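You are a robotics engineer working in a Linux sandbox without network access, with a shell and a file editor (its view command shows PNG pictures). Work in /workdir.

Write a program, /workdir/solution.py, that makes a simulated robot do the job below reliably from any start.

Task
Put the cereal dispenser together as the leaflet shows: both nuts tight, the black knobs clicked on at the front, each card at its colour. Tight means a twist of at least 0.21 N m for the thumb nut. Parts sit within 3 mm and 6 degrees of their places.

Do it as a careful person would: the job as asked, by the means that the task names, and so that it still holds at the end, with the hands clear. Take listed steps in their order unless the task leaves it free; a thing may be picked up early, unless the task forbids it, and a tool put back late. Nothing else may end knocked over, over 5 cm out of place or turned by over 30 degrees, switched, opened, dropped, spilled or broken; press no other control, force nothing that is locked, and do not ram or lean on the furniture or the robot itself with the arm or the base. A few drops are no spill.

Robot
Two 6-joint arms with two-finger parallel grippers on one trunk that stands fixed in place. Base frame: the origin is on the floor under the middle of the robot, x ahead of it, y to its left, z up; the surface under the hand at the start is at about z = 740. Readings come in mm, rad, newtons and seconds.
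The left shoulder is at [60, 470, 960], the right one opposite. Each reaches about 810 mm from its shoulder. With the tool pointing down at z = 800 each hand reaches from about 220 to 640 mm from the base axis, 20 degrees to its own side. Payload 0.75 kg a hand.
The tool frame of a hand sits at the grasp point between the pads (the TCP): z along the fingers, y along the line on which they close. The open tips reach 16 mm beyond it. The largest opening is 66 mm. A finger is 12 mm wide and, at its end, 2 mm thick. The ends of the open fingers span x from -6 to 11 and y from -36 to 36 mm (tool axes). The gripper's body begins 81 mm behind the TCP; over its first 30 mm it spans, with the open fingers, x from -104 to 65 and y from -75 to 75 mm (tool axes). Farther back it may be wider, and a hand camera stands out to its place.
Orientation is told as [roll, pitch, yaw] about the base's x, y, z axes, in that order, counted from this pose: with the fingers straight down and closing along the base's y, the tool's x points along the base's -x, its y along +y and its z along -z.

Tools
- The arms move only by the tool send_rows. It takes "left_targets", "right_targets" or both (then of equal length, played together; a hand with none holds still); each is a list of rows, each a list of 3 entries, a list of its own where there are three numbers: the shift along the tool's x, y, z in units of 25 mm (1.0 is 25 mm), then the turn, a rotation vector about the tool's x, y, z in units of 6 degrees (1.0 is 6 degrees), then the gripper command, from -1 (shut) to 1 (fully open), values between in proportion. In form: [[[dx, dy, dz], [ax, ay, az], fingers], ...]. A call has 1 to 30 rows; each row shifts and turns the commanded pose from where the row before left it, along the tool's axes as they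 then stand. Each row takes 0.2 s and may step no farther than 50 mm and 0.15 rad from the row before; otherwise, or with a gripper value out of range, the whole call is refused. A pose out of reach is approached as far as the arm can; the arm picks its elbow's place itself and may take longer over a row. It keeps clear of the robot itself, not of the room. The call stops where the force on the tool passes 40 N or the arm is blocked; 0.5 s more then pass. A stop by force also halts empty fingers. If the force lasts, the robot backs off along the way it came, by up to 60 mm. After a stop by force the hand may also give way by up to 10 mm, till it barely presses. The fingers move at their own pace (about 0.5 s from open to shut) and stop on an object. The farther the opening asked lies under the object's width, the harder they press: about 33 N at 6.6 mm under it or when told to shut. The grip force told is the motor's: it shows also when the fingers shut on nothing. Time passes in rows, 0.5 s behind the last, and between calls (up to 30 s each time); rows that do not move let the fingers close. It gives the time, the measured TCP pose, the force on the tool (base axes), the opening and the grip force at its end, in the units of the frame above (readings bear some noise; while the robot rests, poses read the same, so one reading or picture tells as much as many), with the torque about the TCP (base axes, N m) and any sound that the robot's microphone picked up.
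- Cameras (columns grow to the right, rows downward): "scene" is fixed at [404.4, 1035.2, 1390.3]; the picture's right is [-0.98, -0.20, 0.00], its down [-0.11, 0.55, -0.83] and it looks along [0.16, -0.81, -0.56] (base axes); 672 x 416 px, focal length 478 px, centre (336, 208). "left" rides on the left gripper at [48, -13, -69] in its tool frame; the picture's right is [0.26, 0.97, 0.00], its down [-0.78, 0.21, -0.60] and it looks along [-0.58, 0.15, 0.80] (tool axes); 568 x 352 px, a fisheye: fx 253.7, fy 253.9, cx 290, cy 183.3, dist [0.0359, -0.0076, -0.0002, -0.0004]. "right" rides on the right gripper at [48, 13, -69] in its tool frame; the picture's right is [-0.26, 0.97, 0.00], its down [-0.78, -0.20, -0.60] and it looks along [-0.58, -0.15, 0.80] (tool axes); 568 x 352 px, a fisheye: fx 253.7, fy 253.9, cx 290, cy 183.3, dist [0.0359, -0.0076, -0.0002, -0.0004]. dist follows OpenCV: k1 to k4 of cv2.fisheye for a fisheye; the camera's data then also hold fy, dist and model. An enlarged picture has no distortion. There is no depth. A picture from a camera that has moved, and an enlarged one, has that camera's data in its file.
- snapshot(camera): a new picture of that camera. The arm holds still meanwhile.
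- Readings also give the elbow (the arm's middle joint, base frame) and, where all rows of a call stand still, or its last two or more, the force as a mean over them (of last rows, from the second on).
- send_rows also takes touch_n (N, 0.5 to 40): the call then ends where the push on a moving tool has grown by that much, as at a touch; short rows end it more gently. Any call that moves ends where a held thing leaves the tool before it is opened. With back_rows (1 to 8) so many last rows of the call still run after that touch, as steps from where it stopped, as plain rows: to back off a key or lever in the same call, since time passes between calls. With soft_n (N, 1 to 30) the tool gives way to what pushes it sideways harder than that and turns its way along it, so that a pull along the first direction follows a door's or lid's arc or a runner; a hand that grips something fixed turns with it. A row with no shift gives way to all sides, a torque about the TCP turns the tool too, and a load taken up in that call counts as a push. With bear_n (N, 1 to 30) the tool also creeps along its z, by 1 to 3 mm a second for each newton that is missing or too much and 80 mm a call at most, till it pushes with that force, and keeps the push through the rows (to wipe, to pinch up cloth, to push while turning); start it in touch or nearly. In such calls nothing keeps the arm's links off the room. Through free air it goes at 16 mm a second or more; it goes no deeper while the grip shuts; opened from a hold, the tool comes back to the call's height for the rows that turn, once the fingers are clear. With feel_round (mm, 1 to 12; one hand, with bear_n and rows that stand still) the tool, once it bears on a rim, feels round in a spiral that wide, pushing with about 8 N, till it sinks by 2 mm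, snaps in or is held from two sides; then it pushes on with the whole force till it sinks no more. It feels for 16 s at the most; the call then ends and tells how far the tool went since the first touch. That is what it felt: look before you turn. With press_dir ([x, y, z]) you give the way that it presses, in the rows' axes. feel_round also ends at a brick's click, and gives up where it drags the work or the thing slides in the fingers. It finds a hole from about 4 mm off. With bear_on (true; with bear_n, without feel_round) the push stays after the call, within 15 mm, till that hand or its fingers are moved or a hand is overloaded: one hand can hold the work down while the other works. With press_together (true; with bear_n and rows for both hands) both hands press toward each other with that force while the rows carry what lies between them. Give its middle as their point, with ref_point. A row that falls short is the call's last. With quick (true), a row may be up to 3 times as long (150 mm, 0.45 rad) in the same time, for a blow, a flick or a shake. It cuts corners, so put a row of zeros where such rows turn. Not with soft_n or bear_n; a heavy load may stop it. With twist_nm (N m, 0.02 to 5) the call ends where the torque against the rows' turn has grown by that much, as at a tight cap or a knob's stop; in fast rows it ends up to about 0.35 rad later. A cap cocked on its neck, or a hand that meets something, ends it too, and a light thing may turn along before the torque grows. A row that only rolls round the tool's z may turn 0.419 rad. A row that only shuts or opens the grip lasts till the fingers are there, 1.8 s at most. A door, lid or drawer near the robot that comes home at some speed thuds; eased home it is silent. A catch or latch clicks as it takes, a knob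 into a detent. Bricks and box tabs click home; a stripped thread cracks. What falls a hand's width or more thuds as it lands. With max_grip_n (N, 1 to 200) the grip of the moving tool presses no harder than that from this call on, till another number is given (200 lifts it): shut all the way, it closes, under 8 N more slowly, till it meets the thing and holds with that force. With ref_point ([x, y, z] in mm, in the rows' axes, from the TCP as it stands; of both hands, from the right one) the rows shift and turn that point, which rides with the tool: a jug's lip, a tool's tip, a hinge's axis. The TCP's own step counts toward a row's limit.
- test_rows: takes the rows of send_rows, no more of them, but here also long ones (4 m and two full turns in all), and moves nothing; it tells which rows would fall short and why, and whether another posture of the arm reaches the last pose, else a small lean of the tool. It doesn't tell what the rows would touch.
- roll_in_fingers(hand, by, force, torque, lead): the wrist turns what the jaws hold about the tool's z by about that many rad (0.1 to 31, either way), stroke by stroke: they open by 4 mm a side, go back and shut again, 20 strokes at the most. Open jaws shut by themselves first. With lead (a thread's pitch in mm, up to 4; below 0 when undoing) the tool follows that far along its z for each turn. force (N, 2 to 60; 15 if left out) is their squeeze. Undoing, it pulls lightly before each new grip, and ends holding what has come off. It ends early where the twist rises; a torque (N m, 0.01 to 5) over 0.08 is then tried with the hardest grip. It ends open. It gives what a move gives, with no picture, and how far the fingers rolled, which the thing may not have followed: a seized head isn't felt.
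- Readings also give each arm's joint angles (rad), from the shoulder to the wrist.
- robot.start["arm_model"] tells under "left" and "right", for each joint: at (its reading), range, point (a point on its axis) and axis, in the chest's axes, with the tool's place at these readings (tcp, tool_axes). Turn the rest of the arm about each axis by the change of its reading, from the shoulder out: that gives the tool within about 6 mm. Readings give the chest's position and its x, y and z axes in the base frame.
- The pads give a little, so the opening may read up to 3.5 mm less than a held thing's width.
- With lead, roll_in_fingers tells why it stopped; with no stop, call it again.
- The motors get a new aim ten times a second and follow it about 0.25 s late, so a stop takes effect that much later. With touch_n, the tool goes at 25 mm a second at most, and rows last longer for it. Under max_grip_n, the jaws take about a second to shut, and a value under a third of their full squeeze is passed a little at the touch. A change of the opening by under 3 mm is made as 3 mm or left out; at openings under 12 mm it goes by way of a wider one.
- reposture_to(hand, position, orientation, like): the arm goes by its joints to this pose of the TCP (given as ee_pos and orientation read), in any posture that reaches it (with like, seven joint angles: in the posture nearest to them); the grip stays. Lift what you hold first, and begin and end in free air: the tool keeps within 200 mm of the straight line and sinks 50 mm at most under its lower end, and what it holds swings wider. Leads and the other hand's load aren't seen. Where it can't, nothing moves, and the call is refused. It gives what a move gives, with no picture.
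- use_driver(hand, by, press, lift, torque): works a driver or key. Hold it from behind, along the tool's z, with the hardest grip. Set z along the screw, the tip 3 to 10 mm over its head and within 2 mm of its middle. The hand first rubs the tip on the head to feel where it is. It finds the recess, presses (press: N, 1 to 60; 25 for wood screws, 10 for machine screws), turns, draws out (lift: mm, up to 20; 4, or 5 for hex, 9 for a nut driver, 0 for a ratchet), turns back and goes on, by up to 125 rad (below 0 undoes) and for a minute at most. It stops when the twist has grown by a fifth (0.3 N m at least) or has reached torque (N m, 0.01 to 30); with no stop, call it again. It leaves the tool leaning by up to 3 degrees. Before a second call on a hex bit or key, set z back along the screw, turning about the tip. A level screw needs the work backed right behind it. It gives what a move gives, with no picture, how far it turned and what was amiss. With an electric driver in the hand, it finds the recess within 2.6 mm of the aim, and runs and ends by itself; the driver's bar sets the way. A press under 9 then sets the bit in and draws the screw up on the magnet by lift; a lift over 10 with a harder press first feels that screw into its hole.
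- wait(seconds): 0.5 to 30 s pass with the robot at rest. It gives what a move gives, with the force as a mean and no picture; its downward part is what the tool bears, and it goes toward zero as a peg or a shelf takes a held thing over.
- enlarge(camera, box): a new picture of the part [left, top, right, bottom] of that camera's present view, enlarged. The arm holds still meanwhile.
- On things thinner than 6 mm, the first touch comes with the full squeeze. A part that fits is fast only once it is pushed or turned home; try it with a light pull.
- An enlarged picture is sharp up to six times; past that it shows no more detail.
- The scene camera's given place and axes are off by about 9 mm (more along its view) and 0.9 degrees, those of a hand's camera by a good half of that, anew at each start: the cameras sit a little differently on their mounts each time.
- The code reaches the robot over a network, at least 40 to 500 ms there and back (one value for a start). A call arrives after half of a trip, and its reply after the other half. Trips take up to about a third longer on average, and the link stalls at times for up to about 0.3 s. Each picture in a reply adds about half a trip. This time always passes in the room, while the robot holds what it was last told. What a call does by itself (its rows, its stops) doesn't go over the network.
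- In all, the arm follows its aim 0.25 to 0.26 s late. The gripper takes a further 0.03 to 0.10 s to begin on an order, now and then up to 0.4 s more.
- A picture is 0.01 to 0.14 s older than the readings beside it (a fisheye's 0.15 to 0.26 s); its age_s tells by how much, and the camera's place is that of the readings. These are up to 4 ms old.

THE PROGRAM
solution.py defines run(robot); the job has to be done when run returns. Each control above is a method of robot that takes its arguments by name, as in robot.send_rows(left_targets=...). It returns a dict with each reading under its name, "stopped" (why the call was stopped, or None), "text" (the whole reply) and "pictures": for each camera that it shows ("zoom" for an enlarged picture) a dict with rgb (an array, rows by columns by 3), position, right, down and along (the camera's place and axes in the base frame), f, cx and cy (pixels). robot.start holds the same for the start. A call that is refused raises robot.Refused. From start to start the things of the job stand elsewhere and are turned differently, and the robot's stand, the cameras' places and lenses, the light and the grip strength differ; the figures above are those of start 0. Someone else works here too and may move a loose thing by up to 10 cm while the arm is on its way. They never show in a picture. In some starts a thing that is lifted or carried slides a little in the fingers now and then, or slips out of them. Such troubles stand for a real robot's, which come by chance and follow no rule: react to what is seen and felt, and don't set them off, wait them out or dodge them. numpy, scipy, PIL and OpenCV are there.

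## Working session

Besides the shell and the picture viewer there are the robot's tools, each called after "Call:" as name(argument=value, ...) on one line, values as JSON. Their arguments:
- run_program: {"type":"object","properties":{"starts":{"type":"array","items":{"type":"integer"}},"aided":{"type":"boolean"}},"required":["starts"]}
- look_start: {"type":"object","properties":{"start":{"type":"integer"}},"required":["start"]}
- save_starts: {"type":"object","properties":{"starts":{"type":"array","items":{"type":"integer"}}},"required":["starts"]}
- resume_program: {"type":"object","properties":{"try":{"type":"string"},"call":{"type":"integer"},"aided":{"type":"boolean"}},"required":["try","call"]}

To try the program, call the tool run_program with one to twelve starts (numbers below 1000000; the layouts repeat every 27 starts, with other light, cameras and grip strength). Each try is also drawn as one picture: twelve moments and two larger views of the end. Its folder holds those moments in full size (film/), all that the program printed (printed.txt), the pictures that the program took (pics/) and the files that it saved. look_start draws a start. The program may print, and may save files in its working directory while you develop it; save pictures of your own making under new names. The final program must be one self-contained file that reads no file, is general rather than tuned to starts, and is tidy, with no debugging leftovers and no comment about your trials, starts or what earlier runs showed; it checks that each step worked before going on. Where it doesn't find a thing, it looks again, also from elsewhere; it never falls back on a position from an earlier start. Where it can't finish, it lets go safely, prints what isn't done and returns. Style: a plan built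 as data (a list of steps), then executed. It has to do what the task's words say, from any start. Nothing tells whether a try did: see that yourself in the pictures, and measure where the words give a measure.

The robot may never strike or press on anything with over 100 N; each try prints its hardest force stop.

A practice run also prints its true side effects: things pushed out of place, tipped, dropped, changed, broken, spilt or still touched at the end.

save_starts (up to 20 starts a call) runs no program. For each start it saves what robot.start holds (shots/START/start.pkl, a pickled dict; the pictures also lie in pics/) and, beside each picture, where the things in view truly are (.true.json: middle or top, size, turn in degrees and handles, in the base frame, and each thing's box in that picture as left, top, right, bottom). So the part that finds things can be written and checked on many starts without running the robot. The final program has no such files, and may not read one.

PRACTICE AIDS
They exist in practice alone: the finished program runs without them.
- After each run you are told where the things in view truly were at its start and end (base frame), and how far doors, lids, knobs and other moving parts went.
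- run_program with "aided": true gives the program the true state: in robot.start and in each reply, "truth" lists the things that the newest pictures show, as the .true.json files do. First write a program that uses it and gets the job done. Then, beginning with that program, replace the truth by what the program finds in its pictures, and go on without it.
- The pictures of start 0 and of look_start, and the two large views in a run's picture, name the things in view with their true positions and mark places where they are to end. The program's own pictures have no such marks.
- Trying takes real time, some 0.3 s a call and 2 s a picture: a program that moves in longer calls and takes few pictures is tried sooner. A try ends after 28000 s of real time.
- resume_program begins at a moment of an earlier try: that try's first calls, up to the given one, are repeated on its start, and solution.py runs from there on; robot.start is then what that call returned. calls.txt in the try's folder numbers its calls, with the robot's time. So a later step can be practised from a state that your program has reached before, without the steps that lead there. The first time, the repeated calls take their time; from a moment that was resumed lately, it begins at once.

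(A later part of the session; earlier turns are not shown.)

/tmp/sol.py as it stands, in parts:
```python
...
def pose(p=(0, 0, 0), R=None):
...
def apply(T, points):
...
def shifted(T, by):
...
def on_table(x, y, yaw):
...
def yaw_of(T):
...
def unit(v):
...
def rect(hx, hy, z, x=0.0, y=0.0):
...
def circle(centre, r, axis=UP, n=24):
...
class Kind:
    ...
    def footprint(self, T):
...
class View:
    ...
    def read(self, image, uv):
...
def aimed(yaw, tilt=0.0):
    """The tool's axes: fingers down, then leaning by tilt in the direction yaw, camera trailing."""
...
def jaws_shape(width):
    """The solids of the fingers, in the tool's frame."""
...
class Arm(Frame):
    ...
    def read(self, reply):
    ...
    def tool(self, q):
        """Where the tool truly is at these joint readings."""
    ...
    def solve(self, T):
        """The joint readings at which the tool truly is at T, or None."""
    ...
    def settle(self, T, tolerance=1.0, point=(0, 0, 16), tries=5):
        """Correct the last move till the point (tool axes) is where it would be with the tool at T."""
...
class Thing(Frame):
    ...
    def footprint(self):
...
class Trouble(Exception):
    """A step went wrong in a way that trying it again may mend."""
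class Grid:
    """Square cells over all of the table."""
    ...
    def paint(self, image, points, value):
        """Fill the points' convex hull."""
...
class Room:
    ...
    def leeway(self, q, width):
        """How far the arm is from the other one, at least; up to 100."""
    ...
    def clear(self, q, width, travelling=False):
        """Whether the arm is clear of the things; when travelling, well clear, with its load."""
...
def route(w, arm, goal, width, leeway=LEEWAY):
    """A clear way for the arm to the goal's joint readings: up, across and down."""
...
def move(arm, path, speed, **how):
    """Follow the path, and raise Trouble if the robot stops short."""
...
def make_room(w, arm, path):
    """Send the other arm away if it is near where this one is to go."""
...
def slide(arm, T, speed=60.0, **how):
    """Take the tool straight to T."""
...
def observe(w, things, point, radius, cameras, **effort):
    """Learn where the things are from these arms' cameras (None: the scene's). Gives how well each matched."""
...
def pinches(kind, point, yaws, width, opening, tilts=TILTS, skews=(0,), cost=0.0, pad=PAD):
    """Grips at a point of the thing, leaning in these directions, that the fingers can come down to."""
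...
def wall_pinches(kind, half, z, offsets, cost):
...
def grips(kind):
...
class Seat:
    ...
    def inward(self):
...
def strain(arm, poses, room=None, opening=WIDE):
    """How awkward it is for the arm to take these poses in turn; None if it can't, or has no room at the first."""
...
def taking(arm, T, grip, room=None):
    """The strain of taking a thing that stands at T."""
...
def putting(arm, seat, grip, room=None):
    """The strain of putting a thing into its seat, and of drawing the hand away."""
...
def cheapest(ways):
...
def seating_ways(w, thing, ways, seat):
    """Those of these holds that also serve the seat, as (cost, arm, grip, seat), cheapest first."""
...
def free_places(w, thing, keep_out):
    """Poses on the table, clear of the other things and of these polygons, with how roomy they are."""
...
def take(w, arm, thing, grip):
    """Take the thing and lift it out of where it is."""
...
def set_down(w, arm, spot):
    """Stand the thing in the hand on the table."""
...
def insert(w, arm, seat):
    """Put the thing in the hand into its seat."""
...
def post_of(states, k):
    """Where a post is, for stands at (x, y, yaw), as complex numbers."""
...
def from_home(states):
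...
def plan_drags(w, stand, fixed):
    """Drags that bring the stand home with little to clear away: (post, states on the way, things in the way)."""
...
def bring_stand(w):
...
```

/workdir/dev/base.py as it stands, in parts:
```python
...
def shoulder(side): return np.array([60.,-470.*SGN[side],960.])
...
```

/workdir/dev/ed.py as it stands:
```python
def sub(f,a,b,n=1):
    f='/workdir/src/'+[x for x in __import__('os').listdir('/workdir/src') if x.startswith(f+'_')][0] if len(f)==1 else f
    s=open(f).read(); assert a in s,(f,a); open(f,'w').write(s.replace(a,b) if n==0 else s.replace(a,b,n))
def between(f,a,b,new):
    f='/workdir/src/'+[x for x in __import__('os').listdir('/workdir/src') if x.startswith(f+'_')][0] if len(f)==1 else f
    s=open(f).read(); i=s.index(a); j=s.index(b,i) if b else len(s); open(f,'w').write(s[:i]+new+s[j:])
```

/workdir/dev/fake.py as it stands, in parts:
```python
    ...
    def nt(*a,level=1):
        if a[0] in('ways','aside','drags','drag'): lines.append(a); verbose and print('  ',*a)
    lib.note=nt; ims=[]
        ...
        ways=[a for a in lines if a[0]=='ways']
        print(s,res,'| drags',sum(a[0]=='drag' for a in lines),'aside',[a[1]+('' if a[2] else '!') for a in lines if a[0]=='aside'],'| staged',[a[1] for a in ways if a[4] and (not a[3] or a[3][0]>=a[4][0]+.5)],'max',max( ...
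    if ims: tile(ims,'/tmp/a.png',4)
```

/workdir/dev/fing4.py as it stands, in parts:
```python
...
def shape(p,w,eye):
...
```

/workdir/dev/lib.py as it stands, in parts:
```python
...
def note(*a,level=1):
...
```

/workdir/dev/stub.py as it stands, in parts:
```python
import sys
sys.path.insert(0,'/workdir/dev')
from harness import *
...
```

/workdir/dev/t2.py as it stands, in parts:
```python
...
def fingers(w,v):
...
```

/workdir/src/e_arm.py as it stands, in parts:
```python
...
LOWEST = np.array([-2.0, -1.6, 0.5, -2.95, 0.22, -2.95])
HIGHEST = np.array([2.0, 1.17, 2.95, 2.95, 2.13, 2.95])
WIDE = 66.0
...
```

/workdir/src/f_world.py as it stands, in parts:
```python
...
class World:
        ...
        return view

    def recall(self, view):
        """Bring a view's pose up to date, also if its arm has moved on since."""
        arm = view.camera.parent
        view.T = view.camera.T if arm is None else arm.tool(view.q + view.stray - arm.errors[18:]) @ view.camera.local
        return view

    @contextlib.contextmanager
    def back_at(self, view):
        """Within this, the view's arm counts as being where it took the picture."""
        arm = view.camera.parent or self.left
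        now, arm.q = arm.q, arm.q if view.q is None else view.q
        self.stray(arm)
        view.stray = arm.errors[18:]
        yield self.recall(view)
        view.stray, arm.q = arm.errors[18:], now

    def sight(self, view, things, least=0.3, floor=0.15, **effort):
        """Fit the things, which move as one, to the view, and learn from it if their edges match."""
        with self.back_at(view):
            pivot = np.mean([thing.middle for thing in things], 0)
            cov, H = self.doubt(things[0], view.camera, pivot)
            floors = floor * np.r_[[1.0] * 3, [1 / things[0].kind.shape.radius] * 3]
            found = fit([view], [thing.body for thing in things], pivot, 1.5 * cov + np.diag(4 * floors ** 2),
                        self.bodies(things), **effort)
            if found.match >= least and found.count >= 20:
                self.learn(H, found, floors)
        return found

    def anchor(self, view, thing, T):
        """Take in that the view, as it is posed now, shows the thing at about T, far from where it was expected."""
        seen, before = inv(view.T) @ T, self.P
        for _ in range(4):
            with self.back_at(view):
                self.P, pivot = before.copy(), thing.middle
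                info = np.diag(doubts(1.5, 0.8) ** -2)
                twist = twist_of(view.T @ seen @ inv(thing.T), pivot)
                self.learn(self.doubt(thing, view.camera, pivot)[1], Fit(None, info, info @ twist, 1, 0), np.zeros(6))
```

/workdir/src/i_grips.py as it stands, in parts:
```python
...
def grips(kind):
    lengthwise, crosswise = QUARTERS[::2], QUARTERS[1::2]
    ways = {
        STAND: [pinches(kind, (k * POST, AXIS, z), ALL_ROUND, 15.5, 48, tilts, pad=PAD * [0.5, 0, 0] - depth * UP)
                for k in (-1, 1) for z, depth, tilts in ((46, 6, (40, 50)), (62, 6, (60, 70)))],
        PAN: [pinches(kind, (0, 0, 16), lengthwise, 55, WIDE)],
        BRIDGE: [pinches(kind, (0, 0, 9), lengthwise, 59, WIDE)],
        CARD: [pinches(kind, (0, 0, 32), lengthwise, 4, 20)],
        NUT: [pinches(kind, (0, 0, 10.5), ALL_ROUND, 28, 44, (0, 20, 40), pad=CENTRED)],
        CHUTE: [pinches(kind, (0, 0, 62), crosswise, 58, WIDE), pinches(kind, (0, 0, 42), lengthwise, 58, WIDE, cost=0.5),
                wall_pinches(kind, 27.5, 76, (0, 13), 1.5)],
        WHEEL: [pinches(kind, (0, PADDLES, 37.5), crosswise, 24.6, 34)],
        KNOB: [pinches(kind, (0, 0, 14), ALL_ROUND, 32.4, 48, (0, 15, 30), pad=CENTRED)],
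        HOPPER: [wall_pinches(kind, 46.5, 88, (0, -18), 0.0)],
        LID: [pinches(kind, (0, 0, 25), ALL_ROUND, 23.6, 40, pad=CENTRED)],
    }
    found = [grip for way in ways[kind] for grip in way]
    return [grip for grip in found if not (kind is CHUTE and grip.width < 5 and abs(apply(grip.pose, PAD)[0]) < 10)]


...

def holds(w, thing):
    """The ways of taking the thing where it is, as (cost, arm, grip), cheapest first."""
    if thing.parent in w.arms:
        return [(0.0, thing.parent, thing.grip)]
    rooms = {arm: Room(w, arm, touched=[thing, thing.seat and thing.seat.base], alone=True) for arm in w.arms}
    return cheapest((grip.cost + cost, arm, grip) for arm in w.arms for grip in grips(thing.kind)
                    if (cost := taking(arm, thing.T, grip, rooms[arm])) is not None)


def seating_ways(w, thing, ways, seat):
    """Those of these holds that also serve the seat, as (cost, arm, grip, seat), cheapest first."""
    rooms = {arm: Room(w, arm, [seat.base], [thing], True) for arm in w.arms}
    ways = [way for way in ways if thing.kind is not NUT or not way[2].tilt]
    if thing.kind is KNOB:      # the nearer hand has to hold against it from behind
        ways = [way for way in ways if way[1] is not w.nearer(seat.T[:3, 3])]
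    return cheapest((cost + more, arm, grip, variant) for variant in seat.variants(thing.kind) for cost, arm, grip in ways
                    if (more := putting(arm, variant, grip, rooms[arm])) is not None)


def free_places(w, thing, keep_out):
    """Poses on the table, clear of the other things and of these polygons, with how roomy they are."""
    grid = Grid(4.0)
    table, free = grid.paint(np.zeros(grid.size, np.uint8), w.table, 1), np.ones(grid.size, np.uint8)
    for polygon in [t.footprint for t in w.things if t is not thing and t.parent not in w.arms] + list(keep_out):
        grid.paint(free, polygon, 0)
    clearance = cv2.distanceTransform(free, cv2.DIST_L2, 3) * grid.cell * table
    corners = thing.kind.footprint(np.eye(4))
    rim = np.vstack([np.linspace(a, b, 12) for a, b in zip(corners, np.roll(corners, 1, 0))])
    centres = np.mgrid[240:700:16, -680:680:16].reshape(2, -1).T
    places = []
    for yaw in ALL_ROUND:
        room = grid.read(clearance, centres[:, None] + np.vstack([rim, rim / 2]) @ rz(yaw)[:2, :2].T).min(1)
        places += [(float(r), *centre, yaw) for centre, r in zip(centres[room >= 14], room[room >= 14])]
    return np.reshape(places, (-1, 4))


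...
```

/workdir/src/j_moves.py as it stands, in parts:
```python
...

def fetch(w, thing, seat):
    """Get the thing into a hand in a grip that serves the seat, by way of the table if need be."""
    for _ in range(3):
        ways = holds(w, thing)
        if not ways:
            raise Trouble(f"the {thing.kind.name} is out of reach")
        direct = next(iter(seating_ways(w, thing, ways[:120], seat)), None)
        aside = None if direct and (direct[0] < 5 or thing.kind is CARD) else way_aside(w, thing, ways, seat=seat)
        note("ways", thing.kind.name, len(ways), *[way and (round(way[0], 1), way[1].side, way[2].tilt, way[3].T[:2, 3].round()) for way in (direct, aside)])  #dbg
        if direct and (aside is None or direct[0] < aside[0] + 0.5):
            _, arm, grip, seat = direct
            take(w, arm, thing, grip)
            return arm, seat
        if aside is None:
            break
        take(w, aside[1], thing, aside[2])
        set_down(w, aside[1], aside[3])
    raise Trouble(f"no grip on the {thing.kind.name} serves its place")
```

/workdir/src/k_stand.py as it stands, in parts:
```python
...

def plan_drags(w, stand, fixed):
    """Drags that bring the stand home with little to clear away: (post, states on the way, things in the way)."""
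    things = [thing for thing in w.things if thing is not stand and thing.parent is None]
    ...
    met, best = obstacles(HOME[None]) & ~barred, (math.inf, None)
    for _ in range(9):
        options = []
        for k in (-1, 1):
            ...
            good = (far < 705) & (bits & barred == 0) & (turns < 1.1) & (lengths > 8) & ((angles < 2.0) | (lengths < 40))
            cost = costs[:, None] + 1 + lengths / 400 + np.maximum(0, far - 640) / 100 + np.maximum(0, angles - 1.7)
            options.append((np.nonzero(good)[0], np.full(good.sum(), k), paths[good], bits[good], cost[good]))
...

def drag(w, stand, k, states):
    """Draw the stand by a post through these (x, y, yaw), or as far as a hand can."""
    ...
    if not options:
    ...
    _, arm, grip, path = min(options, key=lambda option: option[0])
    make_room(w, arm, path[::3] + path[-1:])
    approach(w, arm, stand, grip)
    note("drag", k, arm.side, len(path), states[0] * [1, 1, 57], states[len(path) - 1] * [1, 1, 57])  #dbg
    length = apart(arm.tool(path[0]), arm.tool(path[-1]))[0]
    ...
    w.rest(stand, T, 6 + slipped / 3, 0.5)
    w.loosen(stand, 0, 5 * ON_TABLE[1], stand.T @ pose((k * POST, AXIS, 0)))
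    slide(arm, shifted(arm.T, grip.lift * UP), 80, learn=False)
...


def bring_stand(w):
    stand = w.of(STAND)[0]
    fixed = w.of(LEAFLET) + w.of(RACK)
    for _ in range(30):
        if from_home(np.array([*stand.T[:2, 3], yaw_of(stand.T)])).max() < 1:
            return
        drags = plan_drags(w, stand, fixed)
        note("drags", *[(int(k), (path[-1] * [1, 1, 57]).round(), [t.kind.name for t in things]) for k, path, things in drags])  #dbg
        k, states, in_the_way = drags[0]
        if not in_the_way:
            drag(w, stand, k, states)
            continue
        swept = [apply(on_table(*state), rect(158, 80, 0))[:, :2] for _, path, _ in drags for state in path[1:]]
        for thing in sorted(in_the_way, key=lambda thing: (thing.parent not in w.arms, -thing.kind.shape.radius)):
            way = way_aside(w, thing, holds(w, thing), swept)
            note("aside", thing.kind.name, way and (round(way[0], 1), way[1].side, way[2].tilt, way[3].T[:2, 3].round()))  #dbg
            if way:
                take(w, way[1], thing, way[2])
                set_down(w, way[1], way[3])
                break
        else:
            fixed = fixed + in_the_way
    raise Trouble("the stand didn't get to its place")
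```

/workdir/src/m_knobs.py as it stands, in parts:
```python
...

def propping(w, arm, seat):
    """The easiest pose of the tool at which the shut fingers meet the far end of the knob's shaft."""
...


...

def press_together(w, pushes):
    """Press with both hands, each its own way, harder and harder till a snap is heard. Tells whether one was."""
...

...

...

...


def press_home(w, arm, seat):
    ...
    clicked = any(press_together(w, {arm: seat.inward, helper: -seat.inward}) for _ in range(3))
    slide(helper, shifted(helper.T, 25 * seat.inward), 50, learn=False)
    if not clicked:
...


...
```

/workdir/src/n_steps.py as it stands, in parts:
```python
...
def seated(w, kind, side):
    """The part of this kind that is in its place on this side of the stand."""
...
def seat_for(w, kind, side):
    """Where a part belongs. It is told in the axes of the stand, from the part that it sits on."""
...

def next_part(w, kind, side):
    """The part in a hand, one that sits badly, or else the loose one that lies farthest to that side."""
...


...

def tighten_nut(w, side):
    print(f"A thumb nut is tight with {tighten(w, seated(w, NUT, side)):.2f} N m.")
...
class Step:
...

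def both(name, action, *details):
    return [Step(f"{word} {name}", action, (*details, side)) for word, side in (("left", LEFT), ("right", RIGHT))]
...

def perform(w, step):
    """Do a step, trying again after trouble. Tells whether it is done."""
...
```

```bash
cd /workdir; python3 - <<'E'
import sys; sys.path.insert(0,'/workdir/dev')
from ed import sub,between
sub('e',"HIGHEST = np.array([2.0, 1.17,","HIGHEST = np.array([2.0, 1.205,")
sub('i',"""        NUT: [pinches(kind, (0, 0, 10.5), ALL_ROUND, 28, 44, (0, 20, 40), pad=CENTRED)],
        CHUTE: [pinches(kind, (0, 0, 62), crosswise, 58, WIDE), pinches(kind, (0, 0, 42), lengthwise, 58, WIDE, cost=0.5),
                wall_pinches(kind, 27.5, 76, (0, 13), 1.5)],""","""        NUT: [pinches(kind, (0, 0, 10.5), ALL_ROUND, 28, 44, (0, 20, 40, 55), pad=CENTRED)],
        CHUTE: [pinches(kind, (0, 0, 62), crosswise, 58, WIDE), pinches(kind, (0, 0, 42), lengthwise, 58, WIDE, cost=0.5),
                wall_pinches(kind, 27.5, 76, (0, 13), 1.5),
                *[pinches(kind, rz(yaw) @ [-15, 0, 72], [yaw], 58, WIDE, (40, 50, 60, 70), cost=1.0) for yaw in QUARTERS]],""")
sub('i',"ALL_ROUND, 32.4, 48, (0, 15, 30), pad=CENTRED)","ALL_ROUND, 32.4, 48, (0, 15, 30, 45, 60), pad=CENTRED)")
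between('i','def holds(','def seating_ways','''@contextlib.contextmanager
def supposing(thing, T):
    """Within this, the thing counts as standing at T."""
    before, thing.parent, thing.local = (thing.parent, thing.local), None, T
    try:
        yield
    finally:
        thing.parent, thing.local = before


def each_hold(w, thing, gone=()):
    """The ways of taking the thing where it is, as (cost, arm, grip)."""
    for arm in w.arms:
        room = Room(w, arm, [thing, thing.seat and thing.seat.base], gone, True)
        for grip in grips(thing.kind):
            if (cost := taking(arm, thing.T, grip, room)) is not None:
                yield grip.cost + cost, arm, grip


def holds(w, thing):
    return [(0.0, thing.parent, thing.grip)] if thing.parent in w.arms else cheapest(each_hold(w, thing))


def can_take(w, thing, gone=()):
    return thing.parent in w.arms or any(each_hold(w, thing, gone))


def loose_near(w, thing, within):
    """The parts that stand on the table near the thing, nearest first."""
    gaps = {t: gap(t.footprint, thing.footprint) for t in w.things
            if t is not thing and t.parent is None and t.kind not in (STAND, RACK, LEAFLET)}
    return sorted((t for t in gaps if gaps[t] < within), key=gaps.get)


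''')
between('i','def free_places',None,'''def free_places(w, thing, keep_out, lesser):
    """Poses on the table, clear of the other things but the lesser ones, and of these polygons.

    Each row tells how roomy the place is, its x, y and yaw, and as bits which lesser things are in it."""
    grid = Grid(4.0)
    table, free = grid.paint(np.zeros(grid.size, np.uint8), w.table, 1), np.ones(grid.size, np.uint8)
    for polygon in [t.footprint for t in w.things if t not in (thing, *lesser) and t.parent not in w.arms] + list(keep_out):
        grid.paint(free, polygon, 0)
    clearance = cv2.distanceTransform(free, cv2.DIST_L2, 3) * grid.cell * table
    taken, disc = np.zeros(grid.size, np.int32), cv2.getStructuringElement(cv2.MORPH_ELLIPSE, (9, 9))
    for k, other in enumerate(lesser):
        taken |= cv2.dilate(grid.paint(np.zeros_like(free), other.footprint, 1), disc).astype(np.int32) << k
    corners = thing.kind.footprint(np.eye(4))
    rim = np.vstack([np.linspace(a, b, 12) for a, b in zip(corners, np.roll(corners, 1, 0))])
    centres = np.mgrid[240:700:12, -680:680:12].reshape(2, -1).T
    centres = centres[grid.read(clearance, centres) > 20]
    places = []
    for yaw in ALL_ROUND:
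        points = centres[:, None] + np.vstack([rim, rim / 2]) @ rz(yaw)[:2, :2].T
        room = grid.read(clearance, points).min(1)
        bits = np.bitwise_or.reduce(grid.read(taken, points), axis=1)
        places.append(np.c_[room, centres, np.full(len(room), yaw), bits][room >= 14])
    return np.vstack(places)


def hinders(w, thing, T, gone):
    """Whether the thing, standing at T, would keep the hands from a neighbour."""
    with supposing(thing, T):
        return any(not can_take(w, t, gone) and can_take(w, t, [thing, *gone]) for t in loose_near(w, thing, 110) if t not in gone)


def way_aside(w, thing, ways, keep_out=(), seat=None, lesser=()):
    """A hold and a place on the table where the thing is easy to take: (cost, arm, grip, spot, things to move first).

    With a seat, the thing has to be easy to take there in a grip that serves the seat."""
    room = functools.cache(lambda arm, gone: Room(w, arm, gone=[thing, *gone], alone=True))
    easy = [(grip.cost, arm, grip) for arm in w.arms for grip in grips(thing.kind) if grip.cost < 2.2]
    ways, onward = ways[:40], seating_ways(w, thing, easy, seat)[:60] if seat else ways[:1]
    if not ways or not onward:
        return None
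    places = free_places(w, thing, keep_out, lesser)
    costs = (norm(places[:, 1:3] - thing.T[:2, 3], axis=1) / 300 + np.maximum(0, 50 - places[:, 0]) / 15
             + 4.0 * np.bitwise_count(places[:, 4].astype(int)))
    for users in [ways] + [onward] * bool(seat):
        reach = np.min([norm(places[:, 1:3] - arm.shoulder[:2], axis=1) for arm in {way[1] for way in users}], 0)
        costs += np.maximum(0, np.abs(reach - 420) - 110) / 40
    found = []
    for k in np.argsort(costs + 1.5 * np.random.default_rng(0).random(len(costs)))[:2500]:
        spot = Seat(None, on_table(*places[k, 1:4]))
        gone = tuple(other for i, other in enumerate(lesser) if int(places[k, 4]) >> i & 1)
        there = next(((cost + more, arm, grip) for cost, arm, grip in ways
                      if (more := putting(arm, spot, grip, room(arm, gone))) is not None), None)
        if there:
            again = next((cost + more for cost, arm, grip, _ in onward
                          if (more := taking(arm, spot.T, grip, room(arm, gone))) is not None), None) if seat else 0
            if again is not None:
                found.append((costs[k] + there[0] + again, *there[1:], spot, gone))
        if len(found) >= 50:
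            break
    found = cheapest(found)
    return next((way for way in found if not hinders(w, thing, way[3].T, way[4])), found[0] if found else None)
''')
between('j','def fetch',None,'''def free_up(w, thing, keep_out=()):
    """The ways of taking the thing. If there is none, neighbours that keep the hands from it are set aside first."""
    if not can_take(w, thing):
        near = loose_near(w, thing, 150)[:5]
        group = next((group for count in (1, 2) for group in itertools.combinations(near, count) if can_take(w, thing, group)), ())
        note("free up", thing.kind.name, [other.kind.name for other in group])  #dbg
        for other in group:
            set_aside(w, other, [*keep_out, circle(thing.middle, thing.kind.shape.radius + 70)[:, :2]])
    return holds(w, thing)


def set_aside(w, thing, keep_out, lesser=()):
    """Put the thing down outside these polygons; lesser things may have to make way. Tells whether there was a place."""
    way = way_aside(w, thing, holds(w, thing), keep_out, lesser=lesser)
    note("aside", thing.kind.name, way and (round(way[0], 1), way[1].side, way[2].tilt, way[3].T[:2, 3].round(), [t.kind.name for t in way[4]]))  #dbg
    if way is None:
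        return False
    _, arm, grip, spot, first = way
    if first:
        return (all(set_aside(w, other, [*keep_out, thing.kind.footprint(spot.T)]) for other in first)
                and set_aside(w, thing, keep_out))
    take(w, arm, thing, grip)
    set_down(w, arm, spot)
    return True


def fetch(w, thing, seat):
    """Get the thing into a hand in a grip that serves the seat, by way of the table if need be."""
    for _ in range(4):
        ways = free_up(w, thing)
        if not ways:
            raise Trouble(f"the {thing.kind.name} is out of reach")
        direct = next(iter(seating_ways(w, thing, ways[:120], seat)), None)
        aside = None if direct and (direct[0] < 5 or thing.kind is CARD) else way_aside(w, thing, ways, seat=seat)
        note("ways", thing.kind.name, len(ways), *[way and (round(way[0], 1), way[1].side, way[2].tilt, way[3].T[:2, 3].round()) for way in (direct, aside)])  #dbg
        if direct and (aside is None or direct[0] < aside[0] + 0.5):
            _, arm, grip, seat = direct
            take(w, arm, thing, grip)
            return arm, seat
        aside = aside or way_aside(w, thing, ways)
        if aside is None:
            break
        take(w, aside[1], thing, aside[2])
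        set_down(w, aside[1], aside[3])
    raise Trouble(f"no grip on the {thing.kind.name} serves its place")
''')
between('k',"        for thing in sorted(in_the_way","    raise Trouble(\"the stand didn't","""        thing = min(in_the_way, key=lambda thing: -thing.kind.shape.radius)
        lesser = [other for other in loose_near(w, thing, math.inf) if other.kind not in (BRIDGE, PAN)] * (thing.kind in (BRIDGE, PAN))
        if not (free_up(w, thing, swept) and set_aside(w, thing, swept, lesser)):
            fixed = fixed + [thing]
""")
sub('k',"""        drags = plan_drags(w, stand, fixed)
""","""        drags = plan_drags(w, stand, fixed)
        held = [arm.held for arm in w.arms if arm.held]
""")
sub('k',"        if not in_the_way:\n","        if not in_the_way and not held:\n")
sub('k',"min(in_the_way, key=lambda thing: -thing.kind.shape.radius)","held[0] if held else max(in_the_way, key=lambda thing: thing.kind.shape.radius)")
sub('k',"[other for other in loose_near(w, thing, math.inf) if other.kind not in (BRIDGE, PAN)] * (thing.kind in (BRIDGE, PAN))","[t for t in loose_near(w, thing, math.inf) if thing.kind in (BRIDGE, PAN) and t.kind not in (BRIDGE, PAN) and not held]")
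between('m','def propping','def press_together','''def backed_off(T, seat, by):
    """The pose of the propping tool that far from the shaft's end, and drawn back along its fingers."""
    return shifted(T, by * unit(seat.inward - T[:3, 2]))


def propping(w, arm, seat):
    """The easiest pose of the tool at which the shut fingers meet the far end of the knob's shaft."""
    room, end = Room(w, arm), seat.out(SOCKET - SHAFT)[:3, 3]
    corners, ways = np.vstack(jaws_shape(0).hulls), []
    for swing, tilt, roll in itertools.product((14, 18, 23, 30, 40, 55), (90, 80, 70, 60, 45), ALL_ROUND):
        R = aimed(math.atan2(*seat.inward[1::-1]) + arm.sign * (90 + swing) * DEG, tilt * DEG) @ rz(roll)
        first = corners[np.argmin(corners @ R.T @ seat.inward)]
        T = pose(end - R @ first, R)
        cost = first[2] > 15 and strain(arm, [backed_off(T, seat, back) for back in (18, 0, 30)], room, 0)
        if cost and room.leeway(arm.solve(T), 0) > 35:
            ways.append((cost + 2 * (1 + R[:, 2] @ seat.inward), T))
    if not ways:
        raise Trouble("no hand gets behind the wheel")
    return cheapest(ways)[0][1]


def prop(w, arm, seat):
    """Set the shut fingers against the far end of the shaft."""
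    local = inv(seat.T) @ propping(w, arm, seat)
    arm.grip(0)
    move(arm, route(w, arm, arm.solve(backed_off(seat.T @ local, seat, 30)), 0, 30), 220)
    observe(w, [*w.of(STAND), seat.base], seat.base.middle, 70, [arm, None])
    slide(arm, backed_off(seat.T @ local, seat, 12), 40)
    near = seat.out(-7) @ local
    if arm.solve(near) is not None:
        slide(arm, near, 30)
        arm.settle(near, 1.0, tries=2)
    slide(arm, seat.T @ local, 25, learn=False)


''')
sub('m',"shifted(helper.T, 25 * seat.inward)","backed_off(helper.T, seat, 25)")
between('n','def next_part','def tighten_nut','''def next_part(w, kind):
    """The part of this kind to fit next, and its seat: in the order and on the sides that are easiest on the whole."""
    parts = sorted((thing for thing in w.of(kind) if not thing.done), key=lambda thing: thing.parent is None)
    seats = [seat_for(w, kind, side) for side in ((LEFT, RIGHT) if kind.count > 1 else (MIDDLE,)) if not seated(w, kind, side)]
    if len(parts) == 1:
        return parts[0], seats[0]
    ways = {thing: holds(w, thing)[:120] for thing in parts}

    def effort(thing, seat):
        direct = [way[0] for way in seating_ways(w, thing, ways[thing], seat)]
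        return min(direct + [9 + norm(thing.middle - seat.T[:3, 3]) / 500])

    def in_all(order, places):
        with supposing(order[0], places[0].T):
            second = effort(order[1], places[1])
        return effort(order[0], places[0]) + second

    orders = [parts] if parts[0].parent else [parts, parts[::-1]]
    order, places = min(itertools.product(orders, [seats, seats[::-1]]), key=lambda choice: in_all(*choice))
    return order[0], places[0]


def fit_part(w, kind):
    (click_on if kind is KNOB else insert)(w, *fetch(w, *next_part(w, kind)))


''')
between('n','def both(','def perform','''def both(name, action):
    return [Step(f"{word} {name}", action, (side,)) for word, side in (("left", LEFT), ("right", RIGHT))]


def two(name, kind):
    return [Step(f"{word} {name}", fit_part, (kind,)) for word in ("first", "second")]


PLAN = [
    Step("finding the parts", survey),
    Step("stand within reach", bring_stand),
    Step("crumb pan in its recess", fit_part, (PAN,)),
    Step("telling the cards' colours", match_cards),
    *both("card in its slot", fit_card),
    Step("bridge on the posts", fit_part, (BRIDGE,)),
    *two("thumb nut on its stud", NUT),
    *both("thumb nut tight", tighten_nut),
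    *two("chute in the bridge", CHUTE),
    *two("wheel in its chute", WHEEL),
    *two("knob clicked on", KNOB),
    *two("hopper on its chute", HOPPER),
    *two("lid on its hopper", LID),
    Step("last look, with the hands clear", look_over),
]


''')
sub('/workdir/dev/fake.py',"if a[0] in('ways','aside','drags','drag')","if a[0] in('ways','aside','drags','drag','free up')")
sub('/workdir/dev/fake.py',"'| staged',","'free',[a[1] for a in lines if a[0]=='free up'],'| staged',")
E
cd dev; (SEED=0 python3 fake.py > /tmp/f0.txt 2>&1; cp /tmp/a.png /tmp/b.png) & SEED=1 python3 fake.py > /tmp/f1.txt 2>&1; wait; sed -E "s/'//g" /tmp/f0.txt | cut -c1-190; grep -v ' ok |' /tmp/f1.txt | sed -E "s/'//g" | cut -c1-190
```

```text
0 ok | drags 3 aside [bridge, pan, hopper, chute, wheel] free [] | staged [] max 2.9 10 s cpu 597 s
1 ok | drags 2 aside [bridge, pan, wheel] free [] | staged [] max 3.1 7 s cpu 529 s
2 ok | drags 2 aside [bridge, hopper, bridge, hopper, wheel, knob] free [] | staged [] max 3.0 8 s cpu 541 s
3 ok | drags 5 aside [bridge, pan, hopper, wheel] free [] | staged [] max 1.5 9 s cpu 610 s
4 ok | drags 4 aside [bridge, hopper, chute, wheel, knob] free [] | staged [] max 1.8 11 s cpu 624 s
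5 ok | drags 4 aside [bridge, hopper, wheel, knob] free [] | staged [] max 1.5 10 s cpu 585 s
6 ok | drags 4 aside [bridge, hopper, bridge, wheel, knob] free [] | staged [] max 2.2 10 s cpu 602 s
7 ok | drags 2 aside [bridge, hopper, chute, wheel] free [] | staged [] max 1.9 8 s cpu 541 s
8 ok: no way was found to bring the stand within reach | drags 0 aside [bridge, lid!] free [] | staged [] max 0 1 s cpu 0 s
9 ok | drags 4 aside [bridge, pan, nut, hopper] free [] | staged [] max 2.0 10 s cpu 592 s
10 ok: no way was found to bring the stand within reach | drags 1 aside [bridge, hopper, chute, wheel, knob, lid!] free [] | staged [] max 0 6 s cpu 128 s
11 ok | drags 3 aside [bridge, chute, wheel, knob] free [] | staged [] max 1.8 9 s cpu 577 s
12 ok | drags 2 aside [bridge] free [] | staged [] max 3.5 8 s cpu 486 s
13 ok | drags 3 aside [bridge, chute, bridge, pan, wheel] free [] | staged [] max 1.5 10 s cpu 574 s
14 ok | drags 3 aside [bridge, knob, bridge, pan, wheel] free [] | staged [] max 4.4 9 s cpu 577 s
15 ok | drags 4 aside [bridge, pan, wheel, chute, knob, hopper, nut] free [] | staged [] max 3.0 12 s cpu 678 s
16 ok | drags 2 aside [bridge, wheel] free [] | staged [] max 5.8 7 s cpu 507 s
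17 ok | drags 3 aside [bridge, wheel] free [] | staged [] max 3.2 8 s cpu 515 s
18 ok | drags 5 aside [bridge, hopper, chute, wheel] free [] | staged [] max 2.4 11 s cpu 624 s
19 ok | drags 3 aside [bridge, hopper, wheel] free [] | staged [] max 1.6 10 s cpu 558 s
20 ok | drags 3 aside [bridge, wheel, bridge, wheel, pan, knob, lid] free [] | staged [] max 1.8 11 s cpu 624 s
21 ok | drags 3 aside [bridge, hopper, bridge, hopper, chute, wheel, knob] free [] | staged [] max 1.5 12 s cpu 619 s
22 ok | drags 3 aside [bridge, pan, hopper, wheel] free [] | staged [] max 1.8 11 s cpu 589 s
23 first hopper on its chute: no clear way was found | drags 4 aside [bridge, chute, wheel] free [] | staged [] max 4.8 9 s cpu 465 s
24 ok | drags 2 aside [bridge, lid, bridge, knob, pan, wheel] free [] | staged [] max 1.7 13 s cpu 562 s
25 ok | drags 2 aside [bridge] free [] | staged [] max 1.6 8 s cpu 481 s
26 ok | drags 6 aside [bridge, pan, chute, wheel] free [] | staged [] max 1.6 11 s cpu 640 s
8 ok: no way was found to bring the stand within reach | drags 0 aside [bridge, lid!] free [] | staged [] max 0 1 s cpu 0 s
10 ok: no way was found to bring the stand within reach | drags 1 aside [bridge, hopper, chute, wheel, knob, lid!] free [] | staged [] max 0 6 s cpu 126 s
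```

```bash
cd /workdir; python3 - <<'E'
import sys; sys.path.insert(0,'/workdir/dev')
from ed import sub,between
between('j','def set_aside','def fetch','''def set_aside(w, thing, keep_out, spared=()):
    """Put the thing down outside these polygons; smaller ones may have to make way. Tells whether there was a place."""
    lesser = [other for other in loose_near(w, thing, math.inf)
              if other.kind.shape.radius < thing.kind.shape.radius and other not in spared and thing.parent is None]
    way = way_aside(w, thing, holds(w, thing), keep_out, lesser=lesser)
    note("aside", thing.kind.name, way and (round(way[0], 1), way[1].side, way[2].tilt, way[3].T[:2, 3].round(), [t.kind.name for t in way[4]]))  #dbg
    if way is None:
        return False
    _, arm, grip, spot, first = way
    if first:
        for other in first:
            set_aside(w, other, [*keep_out, thing.kind.footprint(spot.T)], spared)
        return set_aside(w, thing, keep_out, [*spared, *first])
    take(w, arm, thing, grip)
    set_down(w, arm, spot)
    return True


''')
between('k',"        lesser = [t for t","            fixed = fixed + [thing]","        if not (free_up(w, thing, swept) and set_aside(w, thing, swept)):\n")
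E
cd dev; python3 fake.py 8 10 | cut -c1-200; python3 fake.py 23 2>&1 | tail -22 | cut -c1-200
```

```text
8 ok: no hand reaches the stand's post | drags 0 aside ['bridge', 'lid!', 'bridge', 'chute', 'bridge', 'wheel'] free [] | staged [] max 0 4 s cpu 52 s
10 ok: no way was found to bring the stand within reach | drags 1 aside ['bridge', 'hopper', 'chute', 'wheel', 'knob', 'lid!'] free [] | staged [] max 0 6 s cpu 126 s
   drag -1 left 14 [545.14  14.92   1.56] [506.24 109.07 -37.52]
   drags (1, array([431.,  12., -90.]), [])
   drag 1 left 10 [506.24 109.07 -37.52] [452.47  53.4  -75.91]
   drags (1, array([432.,   0., -90.]), [])
   drag 1 right 14 [452.47  53.4  -75.91] [431.52   0.23 -90.22]
   ways pan 21 (0.8, 'left', 20, array([452.,  -0.])) None
   ways card 16 (1.2, 'right', 20, array([378.,  59.])) None
   ways card 13 (0.6, 'right', 0, array([377., -57.])) None
   ways bridge 3 (1.8, 'left', -30, array([452.,  -0.])) None
   ways nut 8 (1.1, 'left', 0, array([453., 125.])) None
   ways nut 52 (0.0, 'right', 0, array([ 450., -125.])) None
   ways chute 364 (1.0, 'left', 10, array([452.,  58.])) None
   ways chute 395 (1.1, 'right', 10, array([451., -58.])) None
   ways wheel 11 (0.8, 'left', 20, array([443.,  58.])) None
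   ways wheel 15 (1.4, 'right', 20, array([441., -58.])) None
   ways knob 46 (0.1, 'left', 0, array([415., -58.])) None
   ways knob 63 (0.2, 'right', 0, array([417.,  58.])) None
   ways hopper 579 (1.0, 'left', 20, array([452.,  58.])) None
   ways hopper 271 (0.8, 'right', 20, array([451., -58.])) None
   ways lid 143 (1.1, 'left', 20, array([452.,  58.])) None
   ways lid 57 (0.9, 'right', 30, array([451., -58.])) None
23 ok | drags 4 aside ['bridge', 'chute', 'wheel'] free [] | staged [] max 1.8 9 s cpu 573 s
```

```bash
cd /workdir/dev; python3 fv.py 8 10;  python3 fake.py 10 2>&1 | grep -v '^ *File\|^    [a-z^~]' | sed 's/array//g; s/np.float64//g' | cut -c1-250;python3 fake.py 8 2>&1 | grep -v '^ *File\|^    [a-z^~]' | sed 's/array//g; s/np.float64//g' | cut -c1-250; python3 fv.py 8 10
```

```text
   drags (-1, ([499.,  24., -54.]), ['bridge', 'chute', 'wheel', 'hopper', 'knob']) (1, ([432.,   0., -90.]), ['bridge', 'chute', 'wheel', 'hopper', 'lid', 'knob'])
   aside bridge ((4.3), 'left', 40, ([444., 328.]), [])
   drags (-1, ([499.,  24., -54.]), ['chute', 'wheel', 'hopper', 'knob']) (1, ([432.,   0., -90.]), ['chute', 'wheel', 'hopper', 'lid', 'knob'])
   aside hopper ((3.7), 'left', 20, ([564., 244.]), [])
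   drags (-1, ([499.,  24., -54.]), ['chute', 'wheel', 'knob']) (1, ([432.,   0., -90.]), ['chute', 'wheel', 'lid', 'knob'])
   aside chute ((3.4), 'right', 40, ([ 396., -248.]), [])
   drags (-1, ([499.,  24., -54.]), ['wheel', 'knob']) (1, ([432.,   0., -90.]), ['wheel', 'lid', 'knob'])
   aside wheel ((2.5), 'left', 0, ([300.,  64.]), [])
   drags (-1, ([499.,  24., -54.]), ['knob']) (1, ([432.,   0., -90.]), ['lid', 'knob'])
   aside knob ((1.3), 'left', 0, ([384., 412.]), [])
   drags (-1, ([499.,  24., -54.]), []) (1, ([432.,   0., -90.]), ['lid'])
   drag -1 right 14 [ 605.   -141.    -25.87] [499.4   24.15 -53.73]
   drags (1, ([432.,   0., -90.]), ['lid'])
   aside lid None
Traceback (most recent call last):
lib.Trouble: no way was found to bring the stand within reach
   drags (-1, ([510., -66., -52.]), ['bridge', 'wheel']) (1, ([434., -92., -93.]), ['pan', 'bridge', 'wheel']) (-1, ([430.,   0., -90.]), ['pan', 'bridge', 'wheel'])
   aside bridge ((8.2), 'left', 40, ([480., 340.]), ['lid'])
   aside lid None
   aside bridge ((10.3), 'left', 40, ([336., 304.]), ['chute'])
   aside chute ((2.0), 'left', 0, ([432., 268.]), [])
   aside bridge ((6.3), 'left', 40, ([336., 304.]), [])
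   drags (-1, ([510., -66., -52.]), ['wheel']) (1, ([434., -92., -93.]), ['pan', 'wheel']) (-1, ([430.,   0., -90.]), ['pan', 'wheel'])
   aside wheel ((2.9), 'left', 0, ([588., 316.]), [])
   drags (-1, ([510., -66., -52.]), []) (1, ([434., -92., -93.]), ['pan']) (-1, ([430.,   0., -90.]), ['pan'])
Traceback (most recent call last):
lib.Trouble: no hand reaches the stand's post
```

View /tmp/a.png

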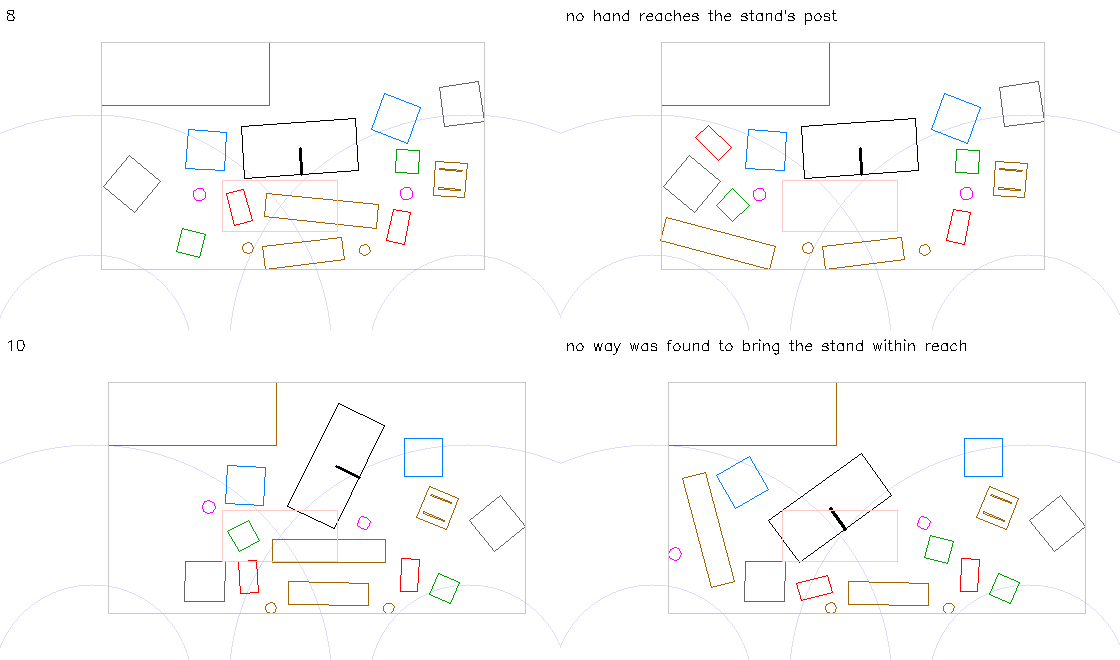

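```bash
cd /workdir; python3 - <<'E'
import sys; sys.path.insert(0,'/workdir/dev')
from ed import sub,between
sub('i',"""    ways = [way for way in ways if thing.kind is not NUT or not way[2].tilt]
    if thing.kind is KNOB:      # the nearer""","""    if thing.kind is NUT and seat.base:
        ways = [way for way in ways if not way[2].tilt]
    if thing.kind is KNOB and seat.base:        # the nearer""")
sub('i',"""    easy = [(grip.cost, arm, grip) for arm in w.arms for grip in grips(thing.kind) if grip.cost < 2.2]
    ways, onward = ways[:40], seating_ways(w, thing, easy, seat)[:60] if seat else ways[:1]
""","""    ways, onward = ways[:40], seating_ways(w, thing, easy_holds(w, thing), seat)[:60] if seat else ways[:1]
""")
sub('i',"""def can_take(""","""def easy_holds(w, thing):
    \"\"\"The ways of taking the thing that might be had if it stood elsewhere.\"\"\"
    return cheapest((grip.cost, arm, grip) for grip in grips(thing.kind) for arm in w.arms if grip.cost < 2.2)


def can_take(""")
between('j','def set_aside','def fetch','''def set_aside(w, thing, keep_out, spared=()):
    """Put the thing down outside these polygons; smaller ones may have to make way. Tells whether there was a place."""
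    lesser = [other for other in loose_near(w, thing, math.inf)
              if other.kind.shape.radius < thing.kind.shape.radius and other not in spared and thing.parent is None]
    ways = holds(w, thing)
    direct = way_aside(w, thing, ways, keep_out, lesser=lesser)
    way = direct or way_aside(w, thing, easy_holds(w, thing), keep_out, lesser=lesser)
    note("aside", thing.kind.name, way and (round(way[0], 1), way[1].side, way[2].tilt, way[3].T[:2, 3].round(), [t.kind.name for t in way[4]], bool(direct)))  #dbg
    if not ways or not way:
        return False
    _, arm, grip, spot, first = way
    if first:
        for other in first:
            set_aside(w, other, [*keep_out, thing.kind.footprint(spot.T)], spared)
        return set_aside(w, thing, keep_out, [*spared, *first])
    if direct:
        take(w, arm, thing, grip)
    else:
        arm, spot = fetch(w, thing, spot)
    set_down(w, arm, spot)
    return True


''')
sub('k','''def plan_drags(w, stand, fixed):
    """Drags that bring the stand home with little to clear away: (post, states on the way, things in the way)."""''','''def plan_drags(w, stand, fixed, ruled_out):
    """Drags that bring the stand home with little to clear away: (post, states on the way, things in the way).

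    The first is unlike those that are ruled out, which are given as (post, last state)."""''')
sub('k',"    for _ in range(9):\n        options = []","    for depth in range(9):\n        options = []")
sub('k',"            cost = costs[:, None] + 1 +","""            for post, state in ruled_out if depth == 0 else ():
                good &= (post != k) | (np.abs(np.angle((goals - posts) * np.conj(post_of(state, k) - posts))) > 0.6)
            cost = costs[:, None] + 1 +""")
between('k','def drag(','    make_room(w, arm, path[::3]','''def way_to_drag(w, stand, k, states, gone=()):
    """How a hand can draw the stand by a post through these (x, y, yaw), or some: (arm, grip, path), or None."""
    poses, options = [on_table(*state) for state in states], []
    rooms = {arm: Room(w, arm, gone=[stand, *gone], alone=True) for arm in w.arms}
    for cost, arm, grip in each_hold(w, stand, gone):
        if apply(grip.pose, PAD)[0] * k > 0:
            path = [arm.solve(shifted(T @ grip.pose, 2 * UP)) for T in poses]
            count = next((i for i, q in enumerate(path) if q is None or np.abs(q - path[max(0, i - 1)]).max() > 0.5
                          or (i % 2 and not rooms[arm].clear(q, grip.opening))), len(path))
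            last = taking(arm, poses[count - 1], grip) if count > 3 else None
            if last is not None:
                ends = [T @ grip.pose for T in (poses[0], poses[count - 1])]
                across = unit(ends[1][:3, 3] - ends[0][:3, 3]) @ ends[0][:3, 1]      # a pull along the fingers may slip
                options.append((cost + last + len(path) - count - 3 * abs(across), arm, grip, path[:count]))
    return cheapest(options)[0][1:] if options else None


def make_way(w, stand, k, states, swept):
    """Set aside a thing that keeps the hands from this drag. Tells whether that could be done."""
    for thing in loose_near(w, stand, 200):
        if way := way_to_drag(w, stand, k, states, [thing]):
            points = np.vstack([part for q in way[2] for part in Room(w, way[0]).points(q, WIDE)])
            if set_aside(w, thing, [*swept, points[points[:, 2] < TABLE + TALLEST + 10, :2]]):
                return True
    return False


def drag(w, stand, arm, grip, path):
    """Take hold of a post and draw the stand along the path."""
''')
sub('k','''note("drag", k, arm.side, len(path), states[0] * [1, 1, 57], states[len(path) - 1] * [1, 1, 57])''','''note("drag", arm.side, len(path), grip.tilt, arm.tool(path[0])[:2, 3].round(), arm.tool(path[-1])[:2, 3].round())''')
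sub('k',"stand.T @ pose((k * POST, AXIS, 0)))","stand.T @ pose(apply(grip.pose, PAD) * [1, 1, 0]))")
between('k','def bring_stand',None,'''def bring_stand(w):
    stand = w.of(STAND)[0]
    fixed, ruled_out = w.of(LEAFLET) + w.of(RACK), []
    for _ in range(40):
        held = [arm.held for arm in w.arms if arm.held]
        if from_home(np.array([*stand.T[:2, 3], yaw_of(stand.T)])).max() < 1:
            return
        drags = plan_drags(w, stand, fixed, ruled_out)
        note("drags", *[(int(k), (path[-1] * [1, 1, 57]).round(), [t.kind.name for t in things]) for k, path, things in drags])  #dbg
        k, states, in_the_way = drags[0]
        swept = [[apply(on_table(*state), rect(143 + more, 65 + more, 0))[:, :2] for _, path, _ in drags for state in path[1:]]
                 for more in (15, 8)]
        if held or in_the_way:
            thing = max(held or in_the_way, key=lambda thing: thing.kind.shape.radius)
            if not (free_up(w, thing, swept[0]) and any(set_aside(w, thing, polygons) for polygons in swept)):
                fixed = fixed + [thing]
        elif way := way_to_drag(w, stand, k, states):
            drag(w, stand, *way)
            ruled_out = []
        elif not make_way(w, stand, k, states, swept[0]):
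            ruled_out.append((k, states[-1]))
    raise Trouble("the stand didn't get to its place")
''')
E
cd dev; (for s in 0 2 4; do SEED=$s python3 fake.py; done > /tmp/f0.txt 2>&1) & for s in 1 3 5; do SEED=$s python3 fake.py; done > /tmp/f1.txt 2>&1; wait; cat /tmp/f0.txt /tmp/f1.txt | grep -vn ' ok |' | sed -E "s/'//g" | cut -c1-190;  cat /tmp/f0.txt /tmp/f1.txt | grep -c ' ok |'
```

```text
Still running in the background as job /tmp/bash_jobs.1000/a05ed056adde (pid 8400).
```

```bash
cat /tmp/bash_jobs.1000/a05ed056adde/stdout | tail -40; cat /tmp/bash_jobs.1000/a05ed056adde/stderr | tail; cd /workdir; wc -l src/*; cat dev/stub.py
```

```text
9:8 ok: no grip on the lid serves its place | drags 0 aside [bridge, lid] free [] | staged [] max 0 21 s cpu 39 s
36:8 ok: no grip on the lid serves its place | drags 0 aside [bridge, lid] free [] | staged [] max 0 22 s cpu 39 s
90:8 ok: no grip on the lid serves its place | drags 0 aside [bridge, lid] free [] | staged [] max 0 21 s cpu 41 s
159
   127 src/a_geometry.py
   127 src/b_shapes.py
   214 src/c_parts.py
   258 src/d_vision.py
   315 src/e_arm.py
   184 src/f_world.py
   187 src/g_room.py
   345 src/h_looks.py
   229 src/i_grips.py
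   296 src/j_moves.py
   168 src/k_stand.py
    79 src/l_nuts.py
   121 src/m_knobs.py
   199 src/n_steps.py
  2849 total
import sys
sys.path.insert(0,'/workdir/dev')
from harness import *
def run(robot):
    drive(robot)
```

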